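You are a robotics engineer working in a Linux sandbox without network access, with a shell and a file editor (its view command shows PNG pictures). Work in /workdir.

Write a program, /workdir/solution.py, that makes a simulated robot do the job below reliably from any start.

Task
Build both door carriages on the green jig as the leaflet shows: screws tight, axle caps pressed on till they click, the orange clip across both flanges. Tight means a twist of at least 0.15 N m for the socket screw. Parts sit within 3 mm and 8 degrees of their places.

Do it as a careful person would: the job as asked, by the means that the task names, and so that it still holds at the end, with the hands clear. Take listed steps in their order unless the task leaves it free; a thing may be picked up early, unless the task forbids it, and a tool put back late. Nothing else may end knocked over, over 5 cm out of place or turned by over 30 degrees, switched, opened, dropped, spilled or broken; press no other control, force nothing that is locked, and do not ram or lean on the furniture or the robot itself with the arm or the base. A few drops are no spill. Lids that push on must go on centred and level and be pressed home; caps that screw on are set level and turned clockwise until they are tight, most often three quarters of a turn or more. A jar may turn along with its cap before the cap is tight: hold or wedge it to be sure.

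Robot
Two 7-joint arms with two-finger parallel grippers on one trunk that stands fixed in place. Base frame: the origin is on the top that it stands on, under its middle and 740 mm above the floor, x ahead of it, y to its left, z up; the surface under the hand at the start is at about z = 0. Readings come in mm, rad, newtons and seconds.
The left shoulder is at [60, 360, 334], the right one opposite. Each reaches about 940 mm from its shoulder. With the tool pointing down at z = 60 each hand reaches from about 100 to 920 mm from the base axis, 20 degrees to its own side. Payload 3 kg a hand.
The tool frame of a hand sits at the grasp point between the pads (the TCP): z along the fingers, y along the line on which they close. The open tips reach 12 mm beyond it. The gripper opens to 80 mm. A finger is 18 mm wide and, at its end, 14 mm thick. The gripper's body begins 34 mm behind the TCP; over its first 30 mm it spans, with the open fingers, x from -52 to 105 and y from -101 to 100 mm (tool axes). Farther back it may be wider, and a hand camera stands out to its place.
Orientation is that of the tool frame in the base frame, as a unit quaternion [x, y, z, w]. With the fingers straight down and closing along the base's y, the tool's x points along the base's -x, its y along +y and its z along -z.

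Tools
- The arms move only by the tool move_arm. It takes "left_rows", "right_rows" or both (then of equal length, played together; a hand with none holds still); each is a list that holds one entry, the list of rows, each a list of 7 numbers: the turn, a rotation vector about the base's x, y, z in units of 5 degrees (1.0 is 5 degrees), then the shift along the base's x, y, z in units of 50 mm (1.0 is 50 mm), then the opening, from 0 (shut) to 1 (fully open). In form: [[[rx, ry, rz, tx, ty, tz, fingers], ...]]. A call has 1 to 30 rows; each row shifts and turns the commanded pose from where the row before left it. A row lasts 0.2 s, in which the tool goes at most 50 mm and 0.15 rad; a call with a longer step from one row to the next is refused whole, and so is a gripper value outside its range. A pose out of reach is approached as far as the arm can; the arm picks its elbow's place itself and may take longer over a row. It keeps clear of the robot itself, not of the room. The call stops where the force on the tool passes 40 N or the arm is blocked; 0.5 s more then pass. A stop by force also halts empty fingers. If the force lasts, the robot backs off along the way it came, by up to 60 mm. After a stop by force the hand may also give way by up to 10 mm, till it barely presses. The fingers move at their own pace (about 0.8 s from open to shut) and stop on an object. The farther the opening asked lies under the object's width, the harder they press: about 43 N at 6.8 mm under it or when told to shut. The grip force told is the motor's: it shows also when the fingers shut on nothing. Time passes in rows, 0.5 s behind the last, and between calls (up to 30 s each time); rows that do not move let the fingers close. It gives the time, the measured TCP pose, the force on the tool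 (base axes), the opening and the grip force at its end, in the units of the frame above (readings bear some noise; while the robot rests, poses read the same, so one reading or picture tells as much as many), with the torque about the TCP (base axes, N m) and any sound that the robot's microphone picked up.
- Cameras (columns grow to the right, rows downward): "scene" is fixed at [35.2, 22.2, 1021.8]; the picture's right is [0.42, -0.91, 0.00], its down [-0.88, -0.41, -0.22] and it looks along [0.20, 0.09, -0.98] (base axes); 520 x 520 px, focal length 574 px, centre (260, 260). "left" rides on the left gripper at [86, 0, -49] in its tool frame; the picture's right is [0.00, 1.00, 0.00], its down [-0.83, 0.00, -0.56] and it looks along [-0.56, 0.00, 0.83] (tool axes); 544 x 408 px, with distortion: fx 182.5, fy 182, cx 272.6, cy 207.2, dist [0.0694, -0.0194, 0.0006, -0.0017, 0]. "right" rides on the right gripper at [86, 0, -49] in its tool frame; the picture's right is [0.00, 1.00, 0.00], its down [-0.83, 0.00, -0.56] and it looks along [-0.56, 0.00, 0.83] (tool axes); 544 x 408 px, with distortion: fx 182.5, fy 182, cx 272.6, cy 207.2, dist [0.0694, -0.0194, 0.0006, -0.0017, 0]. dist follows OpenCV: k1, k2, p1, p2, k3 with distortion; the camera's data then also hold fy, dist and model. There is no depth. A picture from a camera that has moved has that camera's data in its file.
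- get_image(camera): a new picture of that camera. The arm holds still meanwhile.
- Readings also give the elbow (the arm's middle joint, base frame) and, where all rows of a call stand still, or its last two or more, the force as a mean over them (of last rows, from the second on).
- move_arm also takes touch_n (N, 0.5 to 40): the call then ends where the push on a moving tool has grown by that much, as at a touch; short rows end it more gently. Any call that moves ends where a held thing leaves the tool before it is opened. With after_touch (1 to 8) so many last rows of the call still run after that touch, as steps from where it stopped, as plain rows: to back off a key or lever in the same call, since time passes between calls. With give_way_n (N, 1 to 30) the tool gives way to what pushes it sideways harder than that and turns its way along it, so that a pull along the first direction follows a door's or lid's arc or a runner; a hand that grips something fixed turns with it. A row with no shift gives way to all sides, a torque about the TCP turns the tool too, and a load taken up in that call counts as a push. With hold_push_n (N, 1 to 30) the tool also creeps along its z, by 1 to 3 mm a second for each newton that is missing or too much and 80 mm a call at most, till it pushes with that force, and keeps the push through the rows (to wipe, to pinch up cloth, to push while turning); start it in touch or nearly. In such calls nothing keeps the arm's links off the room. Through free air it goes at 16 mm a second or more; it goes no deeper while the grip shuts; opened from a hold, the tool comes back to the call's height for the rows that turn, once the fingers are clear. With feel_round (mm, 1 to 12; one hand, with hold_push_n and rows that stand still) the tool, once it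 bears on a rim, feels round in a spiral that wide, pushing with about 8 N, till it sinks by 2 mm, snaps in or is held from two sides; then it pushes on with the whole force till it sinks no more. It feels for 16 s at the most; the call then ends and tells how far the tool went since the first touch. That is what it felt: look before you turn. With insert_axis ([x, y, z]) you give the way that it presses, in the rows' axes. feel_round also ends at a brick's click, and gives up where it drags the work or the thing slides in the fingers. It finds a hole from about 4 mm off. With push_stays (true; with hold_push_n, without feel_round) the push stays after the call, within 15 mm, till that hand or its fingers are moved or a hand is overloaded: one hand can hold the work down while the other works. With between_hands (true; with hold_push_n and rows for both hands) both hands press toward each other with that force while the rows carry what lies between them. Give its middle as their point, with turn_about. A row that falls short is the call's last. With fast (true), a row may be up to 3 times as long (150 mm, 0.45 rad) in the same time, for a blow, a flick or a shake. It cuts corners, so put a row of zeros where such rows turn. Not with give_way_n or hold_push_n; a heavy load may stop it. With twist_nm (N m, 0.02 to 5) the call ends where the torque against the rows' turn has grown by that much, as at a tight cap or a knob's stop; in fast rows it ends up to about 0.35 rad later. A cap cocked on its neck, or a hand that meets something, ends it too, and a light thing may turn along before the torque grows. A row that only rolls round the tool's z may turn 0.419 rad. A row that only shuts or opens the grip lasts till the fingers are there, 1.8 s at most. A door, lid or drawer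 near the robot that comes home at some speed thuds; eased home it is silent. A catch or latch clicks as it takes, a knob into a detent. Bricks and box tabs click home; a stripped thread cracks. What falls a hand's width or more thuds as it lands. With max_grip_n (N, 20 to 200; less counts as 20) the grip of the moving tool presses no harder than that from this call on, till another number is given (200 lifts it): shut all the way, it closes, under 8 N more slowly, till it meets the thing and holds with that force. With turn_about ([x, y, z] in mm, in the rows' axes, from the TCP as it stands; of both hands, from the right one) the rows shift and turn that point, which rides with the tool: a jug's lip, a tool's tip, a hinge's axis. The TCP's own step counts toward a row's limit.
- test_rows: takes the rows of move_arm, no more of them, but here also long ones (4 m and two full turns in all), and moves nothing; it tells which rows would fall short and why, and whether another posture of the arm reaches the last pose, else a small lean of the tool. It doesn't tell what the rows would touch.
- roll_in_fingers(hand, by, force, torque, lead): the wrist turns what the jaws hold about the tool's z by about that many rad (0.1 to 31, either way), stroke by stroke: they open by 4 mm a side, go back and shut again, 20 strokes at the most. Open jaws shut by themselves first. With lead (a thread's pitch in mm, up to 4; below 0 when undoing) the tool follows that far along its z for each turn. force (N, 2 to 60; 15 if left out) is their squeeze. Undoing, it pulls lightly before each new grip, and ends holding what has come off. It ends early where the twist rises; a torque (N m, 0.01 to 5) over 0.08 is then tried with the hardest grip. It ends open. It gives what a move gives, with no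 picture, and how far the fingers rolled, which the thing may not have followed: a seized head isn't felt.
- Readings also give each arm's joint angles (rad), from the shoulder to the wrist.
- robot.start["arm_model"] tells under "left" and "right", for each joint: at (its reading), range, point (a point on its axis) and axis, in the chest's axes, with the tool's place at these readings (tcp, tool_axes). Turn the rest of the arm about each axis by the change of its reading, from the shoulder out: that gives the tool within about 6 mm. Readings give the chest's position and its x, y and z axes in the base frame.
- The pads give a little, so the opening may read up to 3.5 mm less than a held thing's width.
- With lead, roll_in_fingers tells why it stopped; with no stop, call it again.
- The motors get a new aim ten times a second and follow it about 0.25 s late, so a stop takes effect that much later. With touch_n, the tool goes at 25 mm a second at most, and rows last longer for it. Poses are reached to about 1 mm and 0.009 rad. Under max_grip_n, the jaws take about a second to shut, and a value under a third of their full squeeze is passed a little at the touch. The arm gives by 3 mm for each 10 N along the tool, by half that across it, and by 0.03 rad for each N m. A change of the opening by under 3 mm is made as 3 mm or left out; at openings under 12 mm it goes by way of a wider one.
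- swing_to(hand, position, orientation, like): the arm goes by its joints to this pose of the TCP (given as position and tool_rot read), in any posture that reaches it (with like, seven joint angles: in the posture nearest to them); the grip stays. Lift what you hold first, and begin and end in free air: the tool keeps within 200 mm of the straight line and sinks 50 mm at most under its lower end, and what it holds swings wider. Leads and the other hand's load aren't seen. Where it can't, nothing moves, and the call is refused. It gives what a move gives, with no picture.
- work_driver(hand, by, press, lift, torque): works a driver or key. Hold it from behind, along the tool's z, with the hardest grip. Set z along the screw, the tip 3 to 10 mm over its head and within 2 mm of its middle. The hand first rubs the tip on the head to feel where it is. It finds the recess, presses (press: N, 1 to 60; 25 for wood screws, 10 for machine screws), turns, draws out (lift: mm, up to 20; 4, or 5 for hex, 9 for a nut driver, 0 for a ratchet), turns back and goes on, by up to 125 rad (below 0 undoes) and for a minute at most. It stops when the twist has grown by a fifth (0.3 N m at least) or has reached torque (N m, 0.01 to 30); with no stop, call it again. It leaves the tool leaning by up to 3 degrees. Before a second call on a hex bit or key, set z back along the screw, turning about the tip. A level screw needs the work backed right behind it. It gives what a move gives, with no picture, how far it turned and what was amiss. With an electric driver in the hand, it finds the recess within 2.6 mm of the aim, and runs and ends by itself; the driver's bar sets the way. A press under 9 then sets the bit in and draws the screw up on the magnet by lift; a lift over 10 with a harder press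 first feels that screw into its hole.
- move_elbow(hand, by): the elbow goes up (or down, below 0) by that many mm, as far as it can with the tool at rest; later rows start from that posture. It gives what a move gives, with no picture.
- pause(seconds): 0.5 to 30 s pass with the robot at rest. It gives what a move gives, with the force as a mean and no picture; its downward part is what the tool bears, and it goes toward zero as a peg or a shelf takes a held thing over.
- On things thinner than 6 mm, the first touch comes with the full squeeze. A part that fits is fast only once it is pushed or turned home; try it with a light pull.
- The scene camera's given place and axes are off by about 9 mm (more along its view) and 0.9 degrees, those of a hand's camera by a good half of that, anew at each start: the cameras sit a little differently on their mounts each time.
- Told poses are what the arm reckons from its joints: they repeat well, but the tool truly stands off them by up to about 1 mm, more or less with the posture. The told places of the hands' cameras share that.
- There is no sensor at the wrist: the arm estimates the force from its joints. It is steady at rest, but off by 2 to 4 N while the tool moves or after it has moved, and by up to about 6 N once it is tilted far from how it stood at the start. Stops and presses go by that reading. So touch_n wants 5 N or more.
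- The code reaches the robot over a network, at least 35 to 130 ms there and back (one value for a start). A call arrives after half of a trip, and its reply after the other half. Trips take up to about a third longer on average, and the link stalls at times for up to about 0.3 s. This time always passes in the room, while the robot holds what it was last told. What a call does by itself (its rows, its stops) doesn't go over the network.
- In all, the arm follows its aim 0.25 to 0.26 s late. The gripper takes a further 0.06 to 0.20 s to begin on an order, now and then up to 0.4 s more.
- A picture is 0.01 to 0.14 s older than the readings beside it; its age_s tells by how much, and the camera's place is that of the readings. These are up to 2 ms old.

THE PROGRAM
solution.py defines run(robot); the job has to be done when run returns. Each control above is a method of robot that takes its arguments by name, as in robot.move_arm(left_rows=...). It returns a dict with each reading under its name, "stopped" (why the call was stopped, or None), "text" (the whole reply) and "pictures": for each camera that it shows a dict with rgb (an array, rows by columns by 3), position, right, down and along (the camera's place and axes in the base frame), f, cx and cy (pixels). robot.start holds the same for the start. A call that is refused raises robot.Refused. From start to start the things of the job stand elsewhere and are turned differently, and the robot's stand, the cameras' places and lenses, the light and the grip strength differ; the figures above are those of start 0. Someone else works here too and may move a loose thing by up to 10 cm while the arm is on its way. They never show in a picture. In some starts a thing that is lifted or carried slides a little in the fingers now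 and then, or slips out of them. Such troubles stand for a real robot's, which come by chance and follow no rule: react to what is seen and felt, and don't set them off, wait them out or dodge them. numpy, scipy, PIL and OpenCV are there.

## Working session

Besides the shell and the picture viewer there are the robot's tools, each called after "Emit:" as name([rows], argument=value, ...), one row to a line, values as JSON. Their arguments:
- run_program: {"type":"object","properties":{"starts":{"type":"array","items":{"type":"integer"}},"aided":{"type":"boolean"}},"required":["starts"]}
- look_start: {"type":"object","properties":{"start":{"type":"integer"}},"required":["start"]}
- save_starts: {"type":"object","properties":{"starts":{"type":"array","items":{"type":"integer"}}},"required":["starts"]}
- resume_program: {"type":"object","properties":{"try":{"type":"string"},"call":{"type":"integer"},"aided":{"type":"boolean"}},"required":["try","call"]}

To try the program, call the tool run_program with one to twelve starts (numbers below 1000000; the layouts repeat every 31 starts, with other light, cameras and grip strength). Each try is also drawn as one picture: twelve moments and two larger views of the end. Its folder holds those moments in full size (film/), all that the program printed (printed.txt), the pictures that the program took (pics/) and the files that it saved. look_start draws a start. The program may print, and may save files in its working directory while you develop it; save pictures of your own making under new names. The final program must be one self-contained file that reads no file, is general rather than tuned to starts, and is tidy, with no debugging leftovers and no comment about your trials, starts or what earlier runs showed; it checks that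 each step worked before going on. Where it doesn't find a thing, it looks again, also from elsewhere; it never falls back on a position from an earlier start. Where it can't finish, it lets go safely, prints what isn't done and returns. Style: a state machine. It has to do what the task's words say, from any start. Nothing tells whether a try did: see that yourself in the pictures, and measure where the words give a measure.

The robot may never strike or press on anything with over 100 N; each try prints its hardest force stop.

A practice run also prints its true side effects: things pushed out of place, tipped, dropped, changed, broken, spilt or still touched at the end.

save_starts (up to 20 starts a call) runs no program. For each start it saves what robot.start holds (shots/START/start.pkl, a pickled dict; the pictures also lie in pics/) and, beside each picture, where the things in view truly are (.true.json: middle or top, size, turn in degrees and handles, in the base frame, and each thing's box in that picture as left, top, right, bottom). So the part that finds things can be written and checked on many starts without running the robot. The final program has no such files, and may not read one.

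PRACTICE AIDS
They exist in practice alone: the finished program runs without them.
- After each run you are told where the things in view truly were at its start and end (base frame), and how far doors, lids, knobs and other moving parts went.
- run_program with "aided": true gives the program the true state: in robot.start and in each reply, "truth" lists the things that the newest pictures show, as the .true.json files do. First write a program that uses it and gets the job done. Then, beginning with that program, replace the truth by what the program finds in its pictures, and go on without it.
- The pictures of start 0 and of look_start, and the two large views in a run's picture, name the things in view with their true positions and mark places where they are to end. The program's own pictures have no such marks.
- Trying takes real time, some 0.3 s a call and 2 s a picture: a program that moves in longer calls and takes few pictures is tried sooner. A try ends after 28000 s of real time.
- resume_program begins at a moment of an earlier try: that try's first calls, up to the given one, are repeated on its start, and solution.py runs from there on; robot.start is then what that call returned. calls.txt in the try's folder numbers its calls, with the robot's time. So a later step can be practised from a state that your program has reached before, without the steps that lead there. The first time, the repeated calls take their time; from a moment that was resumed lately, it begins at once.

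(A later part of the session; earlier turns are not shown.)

View /workdir/tmp/m0.png

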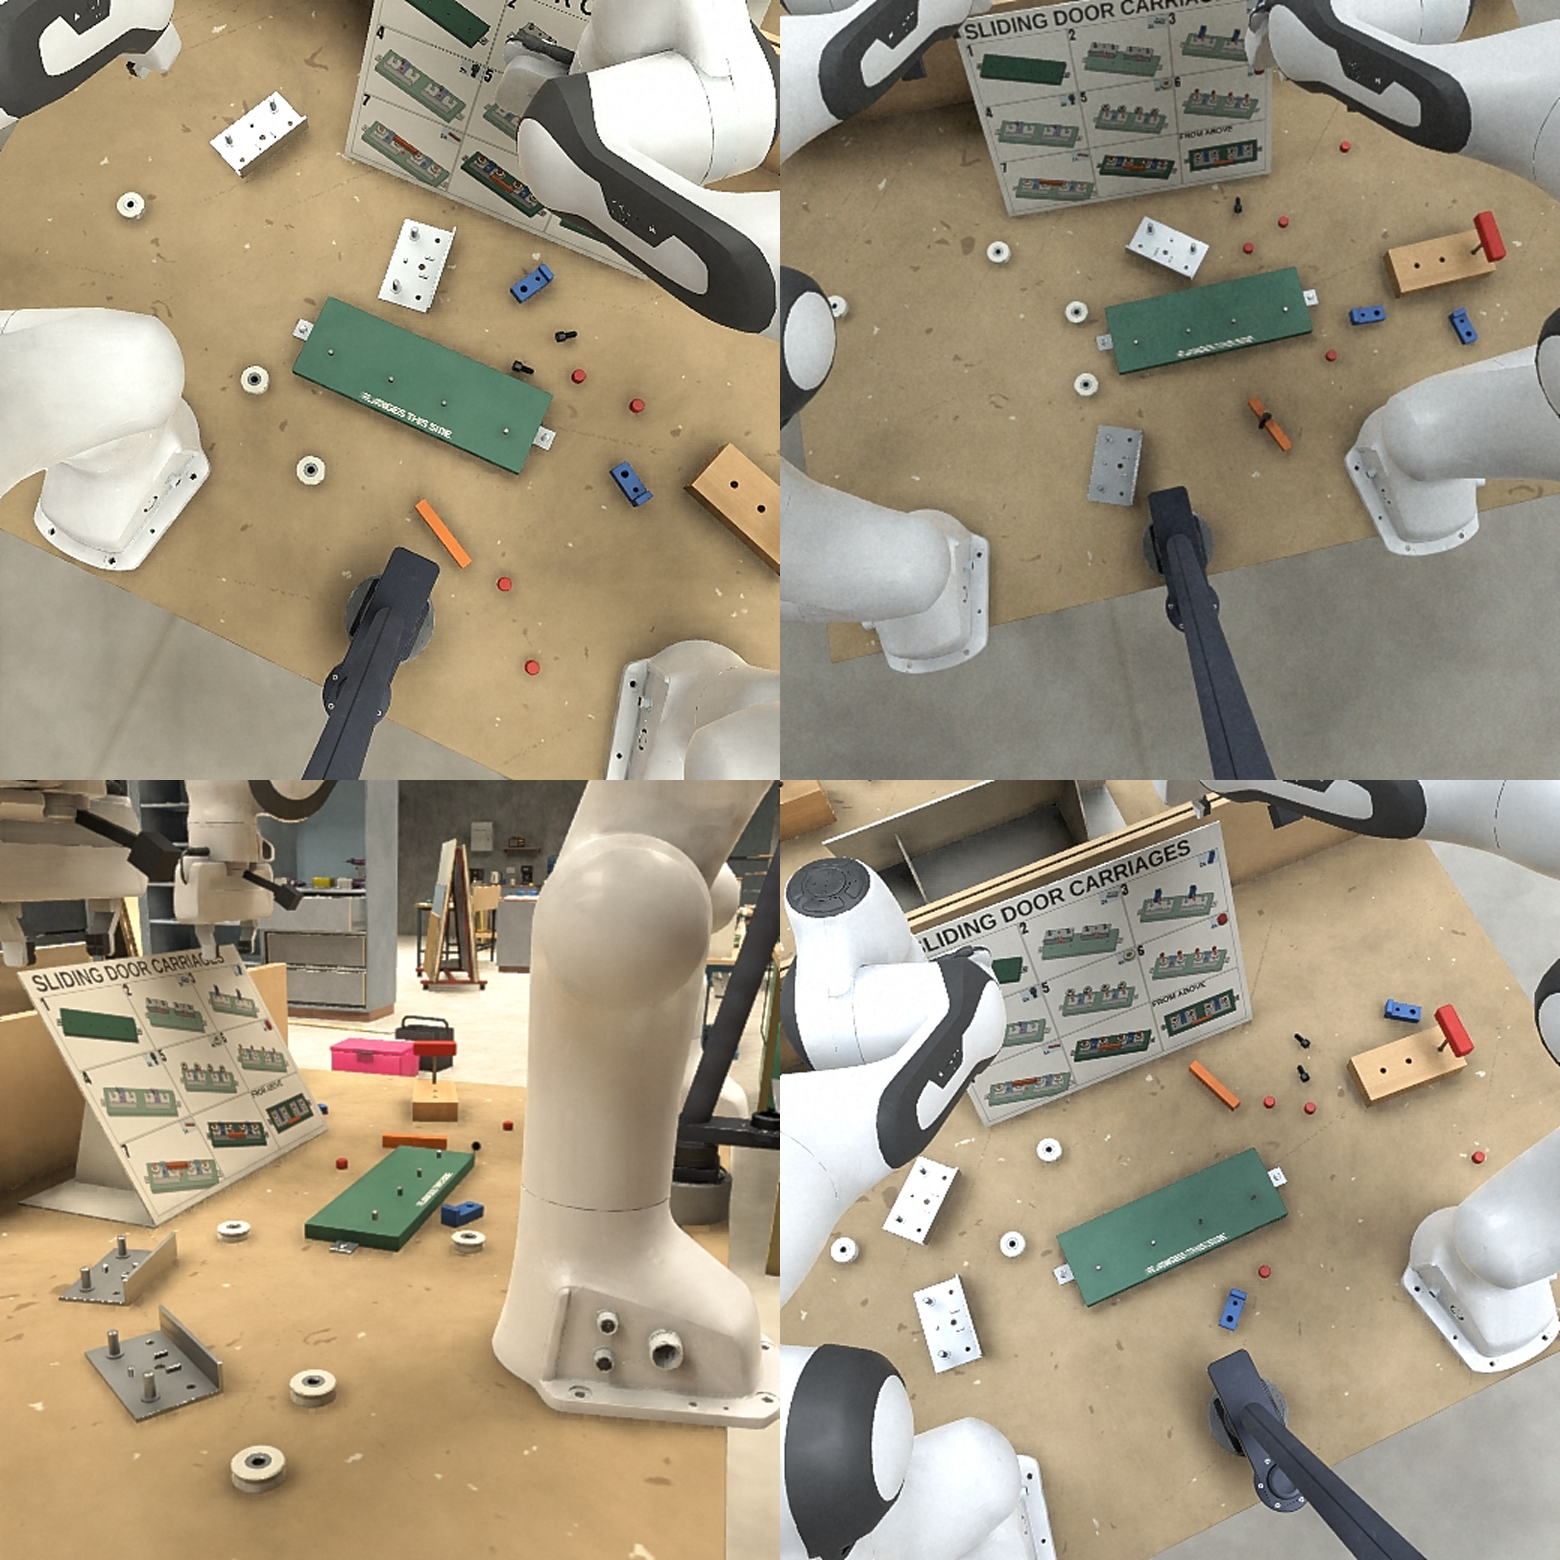

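View /workdir/tmp/m1.png

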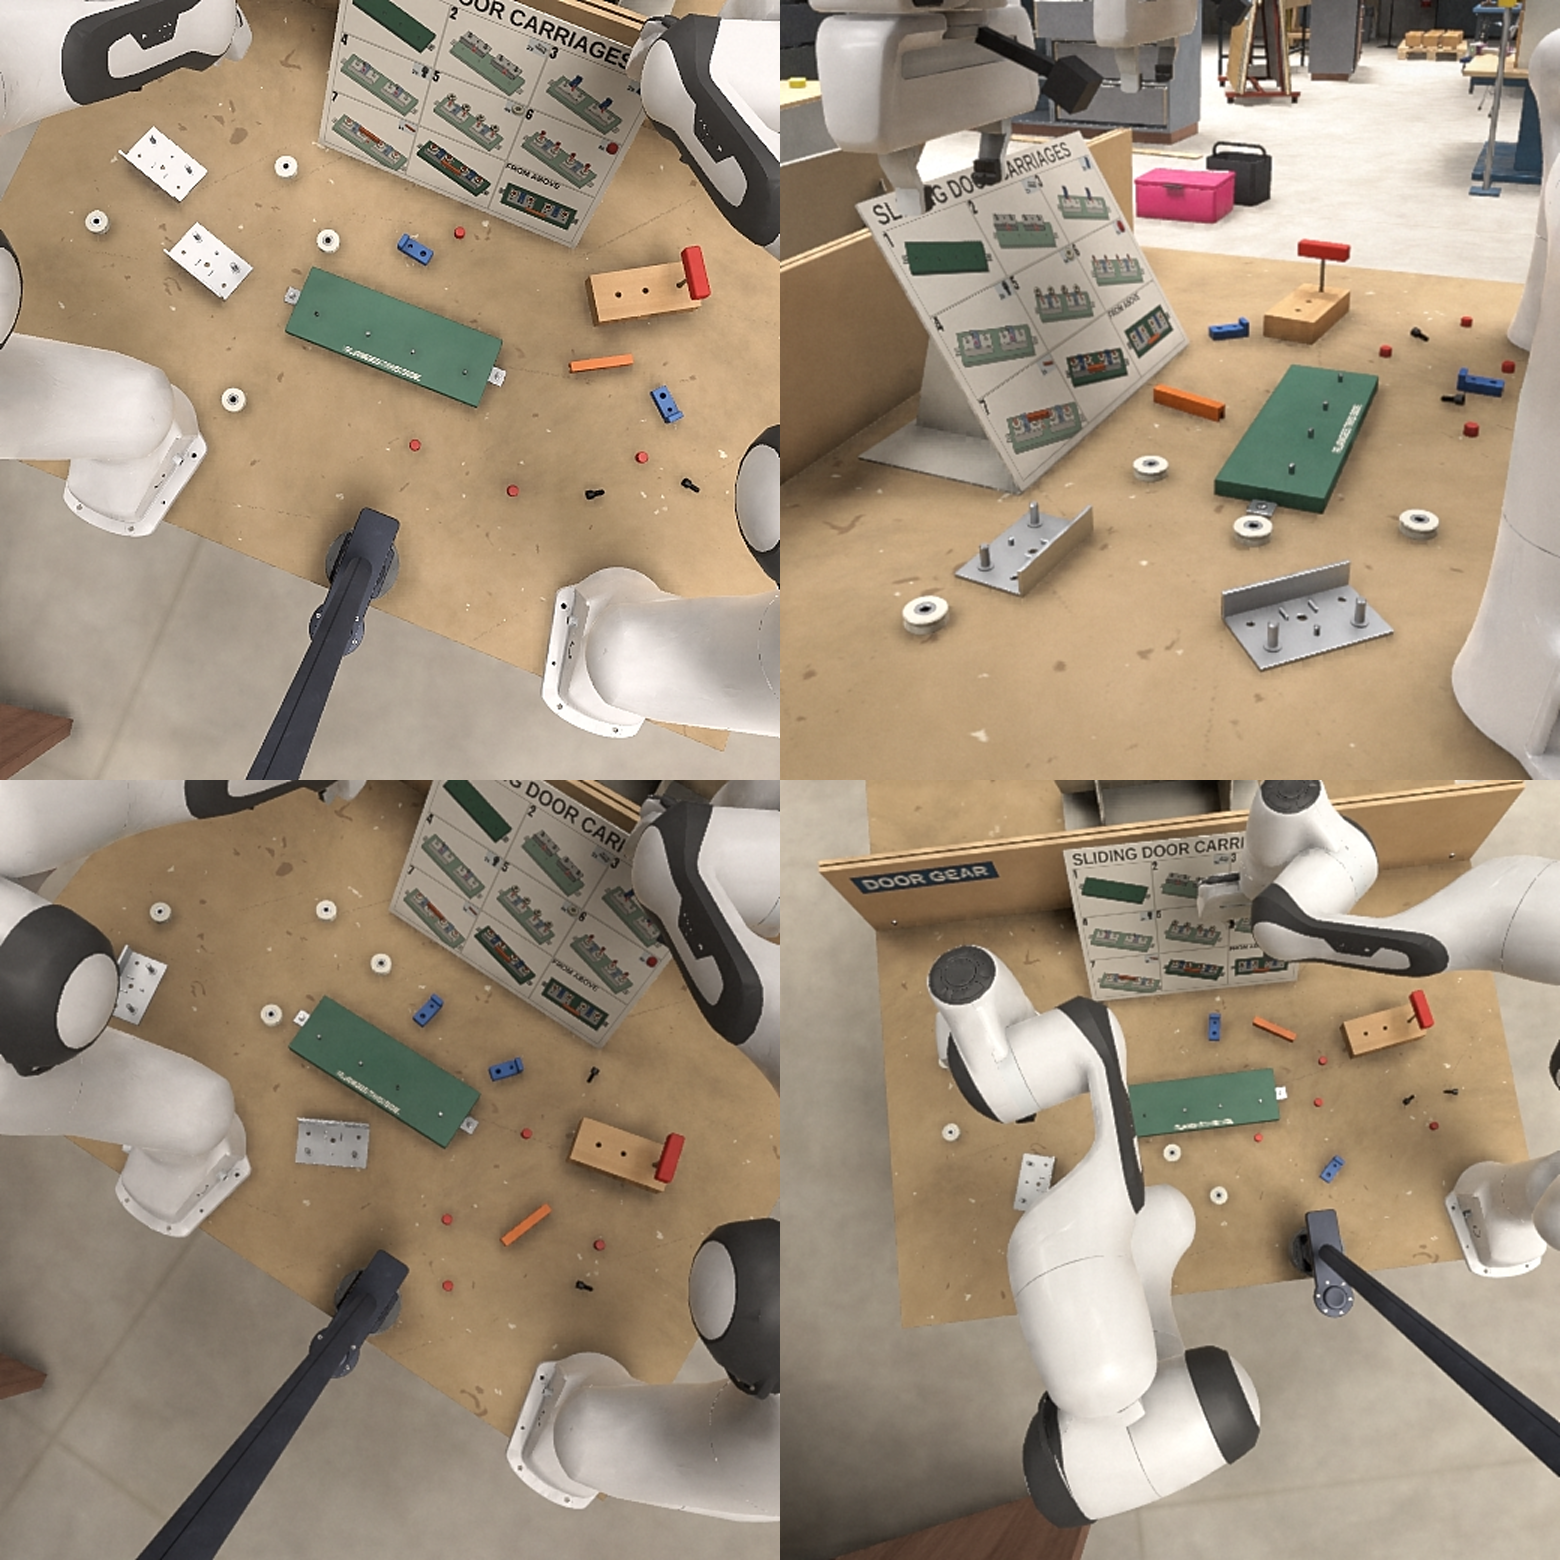

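View /workdir/tmp/m2.png

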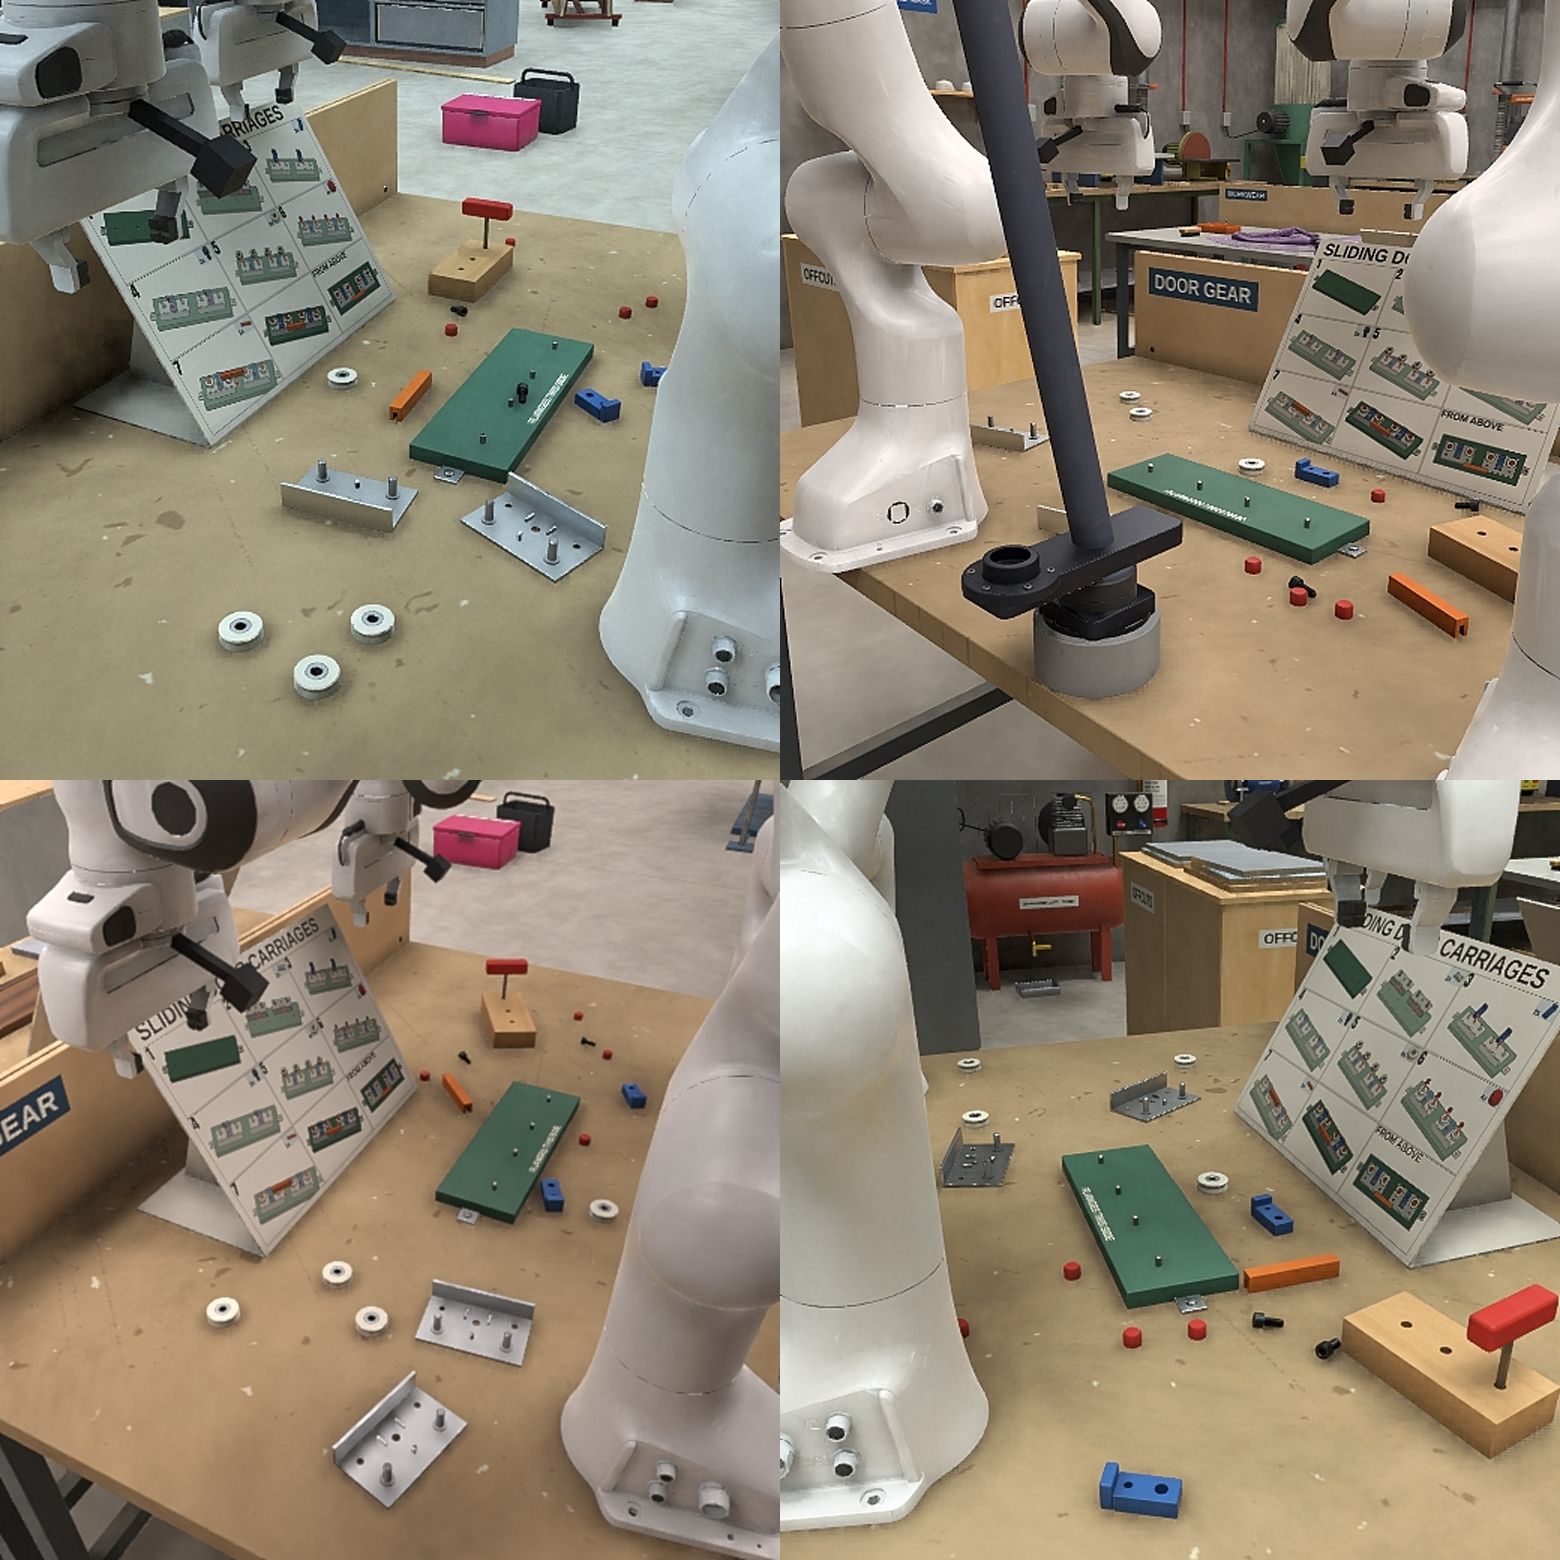

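```bash
cd /workdir; mkdir -p dev; cat > dev/base0.py <<'EOF'
import numpy as np, pickle, time, os, sys
from scipy.spatial.transform import Rotation as Rot
LOG=[]
def down(yaw=0.0, pitch=0.0):
    return Rot.from_euler('z',yaw,degrees=True)*Rot.from_euler('y',pitch,degrees=True)*Rot.from_quat([0,1,0,0])
class R:
    def __init__(s,robot):
        s.r=robot; s.last=robot.start; s.open={'left':1.0,'right':1.0}
    def pose(s,h):
        return np.array(s.last[h+'_position'],float), Rot.from_quat(s.last[h+'_tool_rot'])
    def go(s,h,p,rot=None,op=None,step=45,**kw):
        p0,r0=s.pose(h)
        if rot is None: rot=r0
        if op is not None: s.open[h]=op
        d=np.array(p,float)-p0; rv=(rot*r0.inv()).as_rotvec()
        n=max(1,int(np.ceil(max(np.linalg.norm(d)/step,np.linalg.norm(rv)/0.14))))
        row=list(np.degrees(rv)/5/n)+list(d/50/n)+[s.open[h]]
        while n>0:
            k=min(n,30); n-=k
            t=time.time()
            s.last=s.r.move_arm(**{h+'_rows':[[row]*k]},**kw)
            print('go',h,np.round(p,1),'->',s.last[h+'_position'],s.last[h+'_tool_rot'],s.last['stopped'],list(s.last['pictures']),round(time.time()-t,2),s.last['clock'])
        return s.last
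    def pic(s,c,tag=''):
        t=time.time()
        o=s.r.get_image(camera=c)
        LOG.append((tag,c,o,s.last))
        print('pic',len(LOG)-1,tag,round(time.time()-t,2),list(o.keys()))
        return o
    def save(s):
        pickle.dump(LOG,open('log.pkl','wb'))
EOF
cat dev/base0.py > solution.py; cat >> solution.py <<'EOF'
def run(robot):
    print(os.getcwd(), sys.version, os.path.exists('/workdir/dev'), os.cpu_count())
    r=R(robot)
    o=r.go('right',[400,10,270])
    print(o['text'])
    r.go('right',[400,10,270],down(90))
    r.go('right',[400,10,270],down(0))
    o=r.pic('right','a'); print(o['text'])
    # leaflet from the front
    for y in (-20,90,200):
      for (x,z) in ((500,215),(455,130)):
        r.go('right',[x,y,z],down(0,-20))
        r.pic('right','leaf')
    r.go('right',[400,150,130],down(0))
    r.go('right',[450,150,70],down(0)); r.pic('right','bracket')
    r.go('right',[400,150,50],down(0)); r.pic('right','bracket')
    r.go('right',[400,150,50],down(90)); r.pic('right','bracket')
    r.go('right',[440,8,50],down(0)); r.pic('right','block')
    r.go('right',[398,-57,40],down(0)); r.pic('right','screw')
    r.go('right',[260,80,80],down(0)); r.pic('right','jig')
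    r.go('right',[260,80,200],down(0)); r.pic('right','jig')
    r.pic('scene')
    r.save()
EOF
```

```text
(no output)
```

Emit:
run_program(starts=[0], aided=true)

```text
start 0: the program ran to its end; ended at 30 s after 32 calls; force stops 0; side effects: none; picture: runs/003_start0/film.png
truly, at the start (base frame, mm): roller bracket middle [404.0, 149.0, 13.0], turned 7.0 degrees; anti-jump block middle [440.0, 8.0, 11.0], turned -119.0 degrees; door wheel middle [114.0, 156.0, 6.0], turned 113.0 degrees; roller bracket middle [483.0, 411.0, 13.0], turned -24.0 degrees; anti-jump block middle [259.0, -195.0, 11.0], turned 147.0 degrees; door wheel middle [323.0, 513.0, 6.0], turned -16.0 degrees; door wheel middle [185.0, 267.0, 6.0], turned 18.0 degrees; pair clip middle [112.0, -17.0, 9.0], turned 62.0 degrees; socket screw middle [398.0, -57.0, 5.0], turned -107.0 degrees; axle cap middle [18.0, -170.0, 6.0], turned -62.0 degrees; axle cap middle [89.0, -105.0, 6.0], turned 14.0 degrees; socket screw middle [336.0, -25.0, 5.0], turned -139.0 degrees; axle cap middle [351.0, -168.0, 6.0], turned 144.0 degrees; axle cap middle [356.0, -90.0, 6.0], turned -47.0 degrees; leaflet middle [601.0, 89.0, 133.0], turned -90.0 degrees
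truly, at the end (base frame, mm): roller bracket middle [404.0, 149.0, 13.0], turned 7.0 degrees; anti-jump block middle [440.0, 8.0, 11.0], turned -119.0 degrees; door wheel middle [171.0, 408.0, 6.0], turned -71.0 degrees; door wheel middle [114.0, 156.0, 6.0], turned 113.0 degrees; roller bracket middle [483.0, 411.0, 13.0], turned -24.0 degrees; anti-jump block middle [259.0, -195.0, 11.0], turned 147.0 degrees; door wheel middle [323.0, 513.0, 6.0], turned -16.0 degrees; door wheel middle [185.0, 267.0, 6.0], turned 18.0 degrees; pair clip middle [112.0, -17.0, 9.0], turned 62.0 degrees; socket screw middle [398.0, -57.0, 5.0], turned -107.0 degrees; axle cap middle [18.0, -170.0, 6.0], turned -62.0 degrees; axle cap middle [89.0, -105.0, 6.0], turned 14.0 degrees; socket screw middle [336.0, -25.0, 5.0], turned -139.0 degrees; axle cap middle [351.0, -168.0, 6.0], turned 144.0 degrees; axle cap middle [356.0, -90.0, 6.0], turned -47.0 degrees; leaflet middle [601.0, 89.0, 133.0], turned -90.0 degrees
.0, 0.0, 1.0]]
go right [400  10 270] -> [400.7, 10.2, 269.7] [0.709, -0.705, 0.0, 0.0] None [] 2.32 4.0
go right [400  10 270] -> [400.4, 9.9, 269.9] [0.004, 1.0, -0.002, 0.002] None [] 1.64 7.0
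pic 0 a 1.71 ['stopped', 'text', 'taken', 'truth', 'pictures']
taken
go right [500 -20 215] -> [499.0, -20.1, 215.3] [-0.002, 0.985, 0.002, 0.172] None [] 1.09 8.2
pic 1 leaf 1.6 ['stopped', 'text', 'taken', 'truth', 'pictures']
go right [455 -20 130] -> [455.3, -20.5, 129.6] [-0.002, 0.985, 0.002, 0.174] None [] 1.22 9.4
pic 2 leaf 1.29 ['stopped', 'text', 'taken', 'truth', 'pictures']
go right [500  90 215] -> [499.8, 90.4, 215.2] [0.002, 0.985, -0.006, 0.17] None [] 1.34 10.8
pic 3 leaf 1.49 ['stopped', 'text', 'taken', 'truth', 'pictures']
go right [455  90 130] -> [455.2, 90.2, 129.6] [0.001, 0.984, 0.004, 0.178] None [] 1.02 12.0
pic 4 leaf 1.67 ['stopped', 'text', 'taken', 'truth', 'pictures']
go right [500 200 215] -> [499.7, 199.9, 215.8] [0.0, 0.986, -0.001, 0.169] None [] 1.16 13.4
pic 5 leaf 1.33 ['stopped', 'text', 'taken', 'truth', 'pictures']
go right [455 200 130] -> [455.4, 199.7, 130.9] [0.001, 0.984, 0.002, 0.175] None [] 0.97 14.6
pic 6 leaf 0.79 ['stopped', 'text', 'taken', 'truth', 'pictures']
go right [400 150 130] -> [400.0, 150.6, 130.3] [-0.002, 1.0, 0.0, 0.002] None [] 0.82 16.0
go right [450 150  70] -> [450.0, 149.6, 69.2] [-0.002, 1.0, -0.001, 0.0] None [] 0.74 16.9
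pic 7 bracket 1.25 ['stopped', 'text', 'taken', 'truth', 'pictures']
go right [400 150  50] -> [400.7, 149.4, 49.9] [0.004, 1.0, 0.0, 0.002] None [] 0.86 17.9
pic 8 bracket 1.66 ['stopped', 'text', 'taken', 'truth', 'pictures']
go right [400 150  50] -> [399.8, 149.6, 49.7] [0.711, -0.703, 0.001, 0.003] None [] 2.37 20.9
pic 9 bracket 1.29 ['stopped', 'text', 'taken', 'truth', 'pictures']
go right [440   8  50] -> [438.1, 8.1, 49.3] [0.003, 1.0, 0.0, 0.001] None [] 2.4 23.9
pic 10 block 1.69 ['stopped', 'text', 'taken', 'truth', 'pictures']
go right [398 -57  40] -> [398.3, -56.5, 40.1] [-0.001, 1.0, -0.002, -0.003] None [] 1.33 25.7
pic 11 screw 1.18 ['stopped', 'text', 'taken', 'truth', 'pictures']
go right [260  80  80] -> [260.7, 79.0, 80.2] [0.001, 1.0, 0.003, 0.002] None [] 1.37 28.1
pic 12 jig 0.85 ['stopped', 'text', 'taken', 'truth', 'pictures']
go right [260  80 200] -> [259.1, 80.6, 199.7] [0.002, 1.0, -0.003, 0.001] None [] 1.48 30.1
pic 13 jig 1.84 ['stopped', 'text', 'taken', 'truth', 'pictures']
pic 14  1.03 ['stopped', 'text', 'taken', 'truth', 'pictures']
```

```bash
cd /workdir; ls runs/003_start0 runs/003_start0/*/; head -40 runs/003_start0/printed.txt; cat runs/003_start0/calls.txt | head -10
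```

```text
runs/003_start0:
calls.txt
film
film.png
log.pkl
pics
printed.txt
solution.py

runs/003_start0/film/:
00_0s.png
01_7s.png
02_7s.png
03_12s.png
04_18s.png
05_18s.png
06_24s.png
07_24s.png
08_30s.png
09_30s.png
10_30s.png
11_30s.png

runs/003_start0/pics/:
000_left.json
000_left.png
000_right.json
000_right.png
000_scene.json
000_scene.png
005_right.json
005_right.png
007_right.json
007_right.png
009_right.json
009_right.png
011_right.json
011_right.png
014_right.json
014_right.png
016_right.json
016_right.png
018_right.json
018_right.png
021_right.json
021_right.png
024_right.json
024_right.png
026_right.json
026_right.png
029_right.json
029_right.png
031_right.json
031_right.png
033_right.json
033_right.png
036_right.json
036_right.png
037_scene.json
037_scene.png
/workdir/runs/003_start0 3.13.15 (main, Aug  5 2026, 12:25:43) [GCC 15.3.0] True 2
go right [400  10 270] -> [399.3, 10.1, 269.8] [0.001, 1.0, 0.0, 0.0] None [] 1.02 1.1
clock: 1.1
left_position: [385.4, 500.6, 266.2]
left_tool_rot: [0.001, 1.0, 0.0, 0.0]
left_wrist_force: [1.6, -0.8, 0.2]
left_wrist_torque: [0.17, 0.25, 0.04]
left_opening: 80.1
left_finger_force: 0.0
left_joint angles: [-0.461, -0.518, 0.054, 2.765, 0.035, 0.895, -0.436]
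left_elbow: [-14.1, 317.9, 648.9]
right_position: [399.3, 10.1, 269.8]
right_tool_rot: [0.001, 1.0, 0.0, 0.0]
right_wrist_force: [0.8, -1.0, -0.5]
right_wrist_torque: [0.29, 0.18, 0.01]
right_opening: 80.1
right_finger_force: 0.2
right_joint angles: [0.665, -0.059, 0.162, 2.311, 0.012, 0.89, 0.822]
right_elbow: [101.0, -311.1, 653.9]
right joints allow a turn about the tool's z of: [1.222, -4.363]
chest position: [0.1, 0.1, 333.9]
chest axes: [[1.0, -0.0001, 0.0], [0.0001, 1.0, 0.0], [0.0, 0.0, 1.0]]
go right [400  10 270] -> [400.7, 10.2, 269.7] [0.709, -0.705, 0.0, 0.0] None [] 2.32 4.0
go right [400  10 270] -> [400.4, 9.9, 269.9] [0.004, 1.0, -0.002, 0.002] None [] 1.64 7.0
pic 0 a 1.71 ['stopped', 'text', 'taken', 'truth', 'pictures']
taken
go right [500 -20 215] -> [499.0, -20.1, 215.3] [-0.002, 0.985, 0.002, 0.172] None [] 1.09 8.2
pic 1 leaf 1.6 ['stopped', 'text', 'taken', 'truth', 'pictures']
go right [455 -20 130] -> [455.3, -20.5, 129.6] [-0.002, 0.985, 0.002, 0.174] None [] 1.22 9.4
pic 2 leaf 1.29 ['stopped', 'text', 'taken', 'truth', 'pictures']
go right [500  90 215] -> [499.8, 90.4, 215.2] [0.002, 0.985, -0.006, 0.17] None [] 1.34 10.8
pic 3 leaf 1.49 ['stopped', 'text', 'taken', 'truth', 'pictures']
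go right [455  90 130] -> [455.2, 90.2, 129.6] [0.001, 0.984, 0.004, 0.178] None [] 1.02 12.0
pic 4 leaf 1.67 ['stopped', 'text', 'taken', 'truth', 'pictures']
go right [500 200 215] -> [499.7, 199.9, 215.8] [0.0, 0.986, -0.001, 0.169] None [] 1.16 13.4
pic 5 leaf 1.33 ['stopped', 'text', 'taken', 'truth', 'pictures']
go right [455 200 130] -> [455.4, 199.7, 130.9] [0.001, 0.984, 0.002, 0.175] None [] 0.97 14.6
pic 6 leaf 0.79 ['stopped', 'text', 'taken', 'truth', 'pictures']
go right [400 150 130] -> [400.0, 150.6, 130.3] [-0.002, 1.0, 0.0, 0.002] None [] 0.82 16.0
go right [450 150  70] -> [450.0, 149.6, 69.2] [-0.002, 1.0, -0.001, 0.0] None [] 0.74 16.9
1 1.1 s move_arm
2 4.0 s move_arm
3 7.0 s move_arm
4 7.0 s get_image
5 8.2 s move_arm
6 8.2 s get_image
7 9.4 s move_arm
8 9.5 s get_image
9 10.8 s move_arm
10 10.9 s get_image
```

View /workdir/runs/003_start0/film.png

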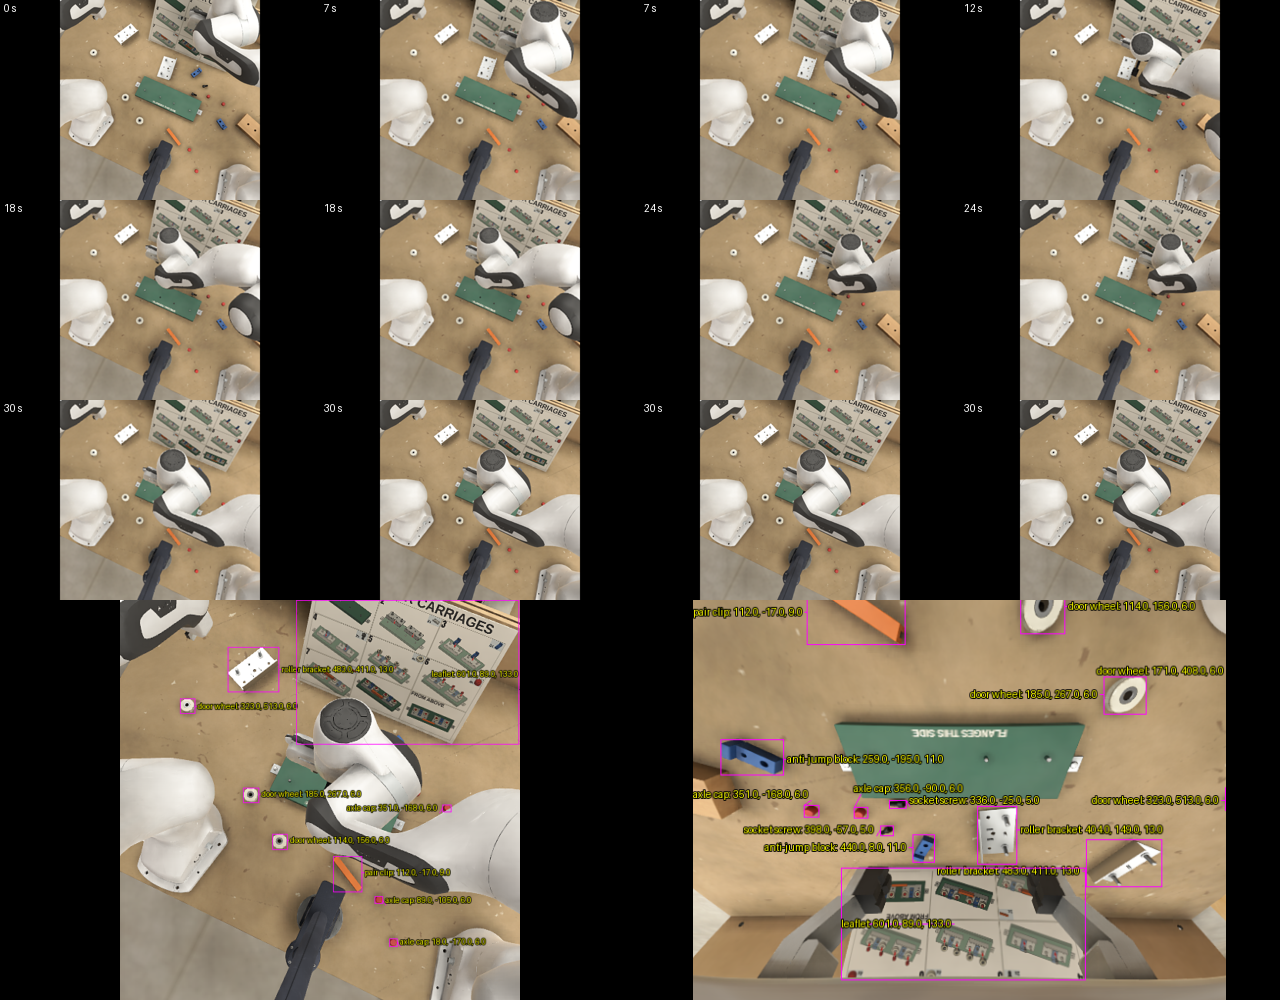

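```bash
cd /workdir; python3 -c "
import pickle,cv2,numpy as np
L=pickle.load(open('runs/003_start0/log.pkl','rb'))
def im(i,s=2,rot=True):
    a=L[i][2]['pictures'][L[i][1]]['rgb'][...,::-1]
    if rot:a=a[::-1,::-1]
    return cv2.resize(a,None,fx=s,fy=s,interpolation=cv2.INTER_CUBIC)
cv2.imwrite('tmp/a.png',np.vstack([np.hstack([im(5,1.5),im(6,1.5)]),np.hstack([im(3,1.5),im(4,1.5)]),np.hstack([im(1,1.5),im(2,1.5)])]))
cv2.imwrite('tmp/b.png',np.vstack([np.hstack([im(7,1.5),im(8,1.5)]),np.hstack([im(9,1.5),im(10,1.5)]),np.hstack([im(11,1.5),im(12,1.5)])]))
print(L[7][2]['truth'][:2]); print({k:v for k,v in L[7][2]['pictures']['right'].items() if k!='rgb'}); print(L[7][2]['taken'])
"
```

```text
[{'name': 'roller bracket', 'centre': [404.0, 149.0, 13.0], 'size': [112.0, 67.0, 26.0], 'yaw': 7.0, 'tilt': 0, 'foot_top_z': [0.0, 26.0]}, {'name': 'anti-jump block', 'centre': [440.0, 8.0, 11.0], 'size': [22.0, 51.0, 22.0], 'yaw': -119.0, 'tilt': 0, 'foot_top_z': [0.0, 22.0]}]
{'position': array([363.8, 149.2, 117.7]), 'right': array([-1.8e-03,  1.0e+00, -3.0e-04]), 'down': array([0.8265, 0.0016, 0.563 ]), 'along': array([ 5.630e-01,  7.000e-04, -8.265e-01]), 'f': 182.5, 'cx': 272.6, 'cy': 207.2, 'fy': 182.0, 'dist': array([ 0.0694, -0.0194,  0.0006, -0.0017,  0.    ]), 'model': 'radial', 'age_s': 0.087}
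```

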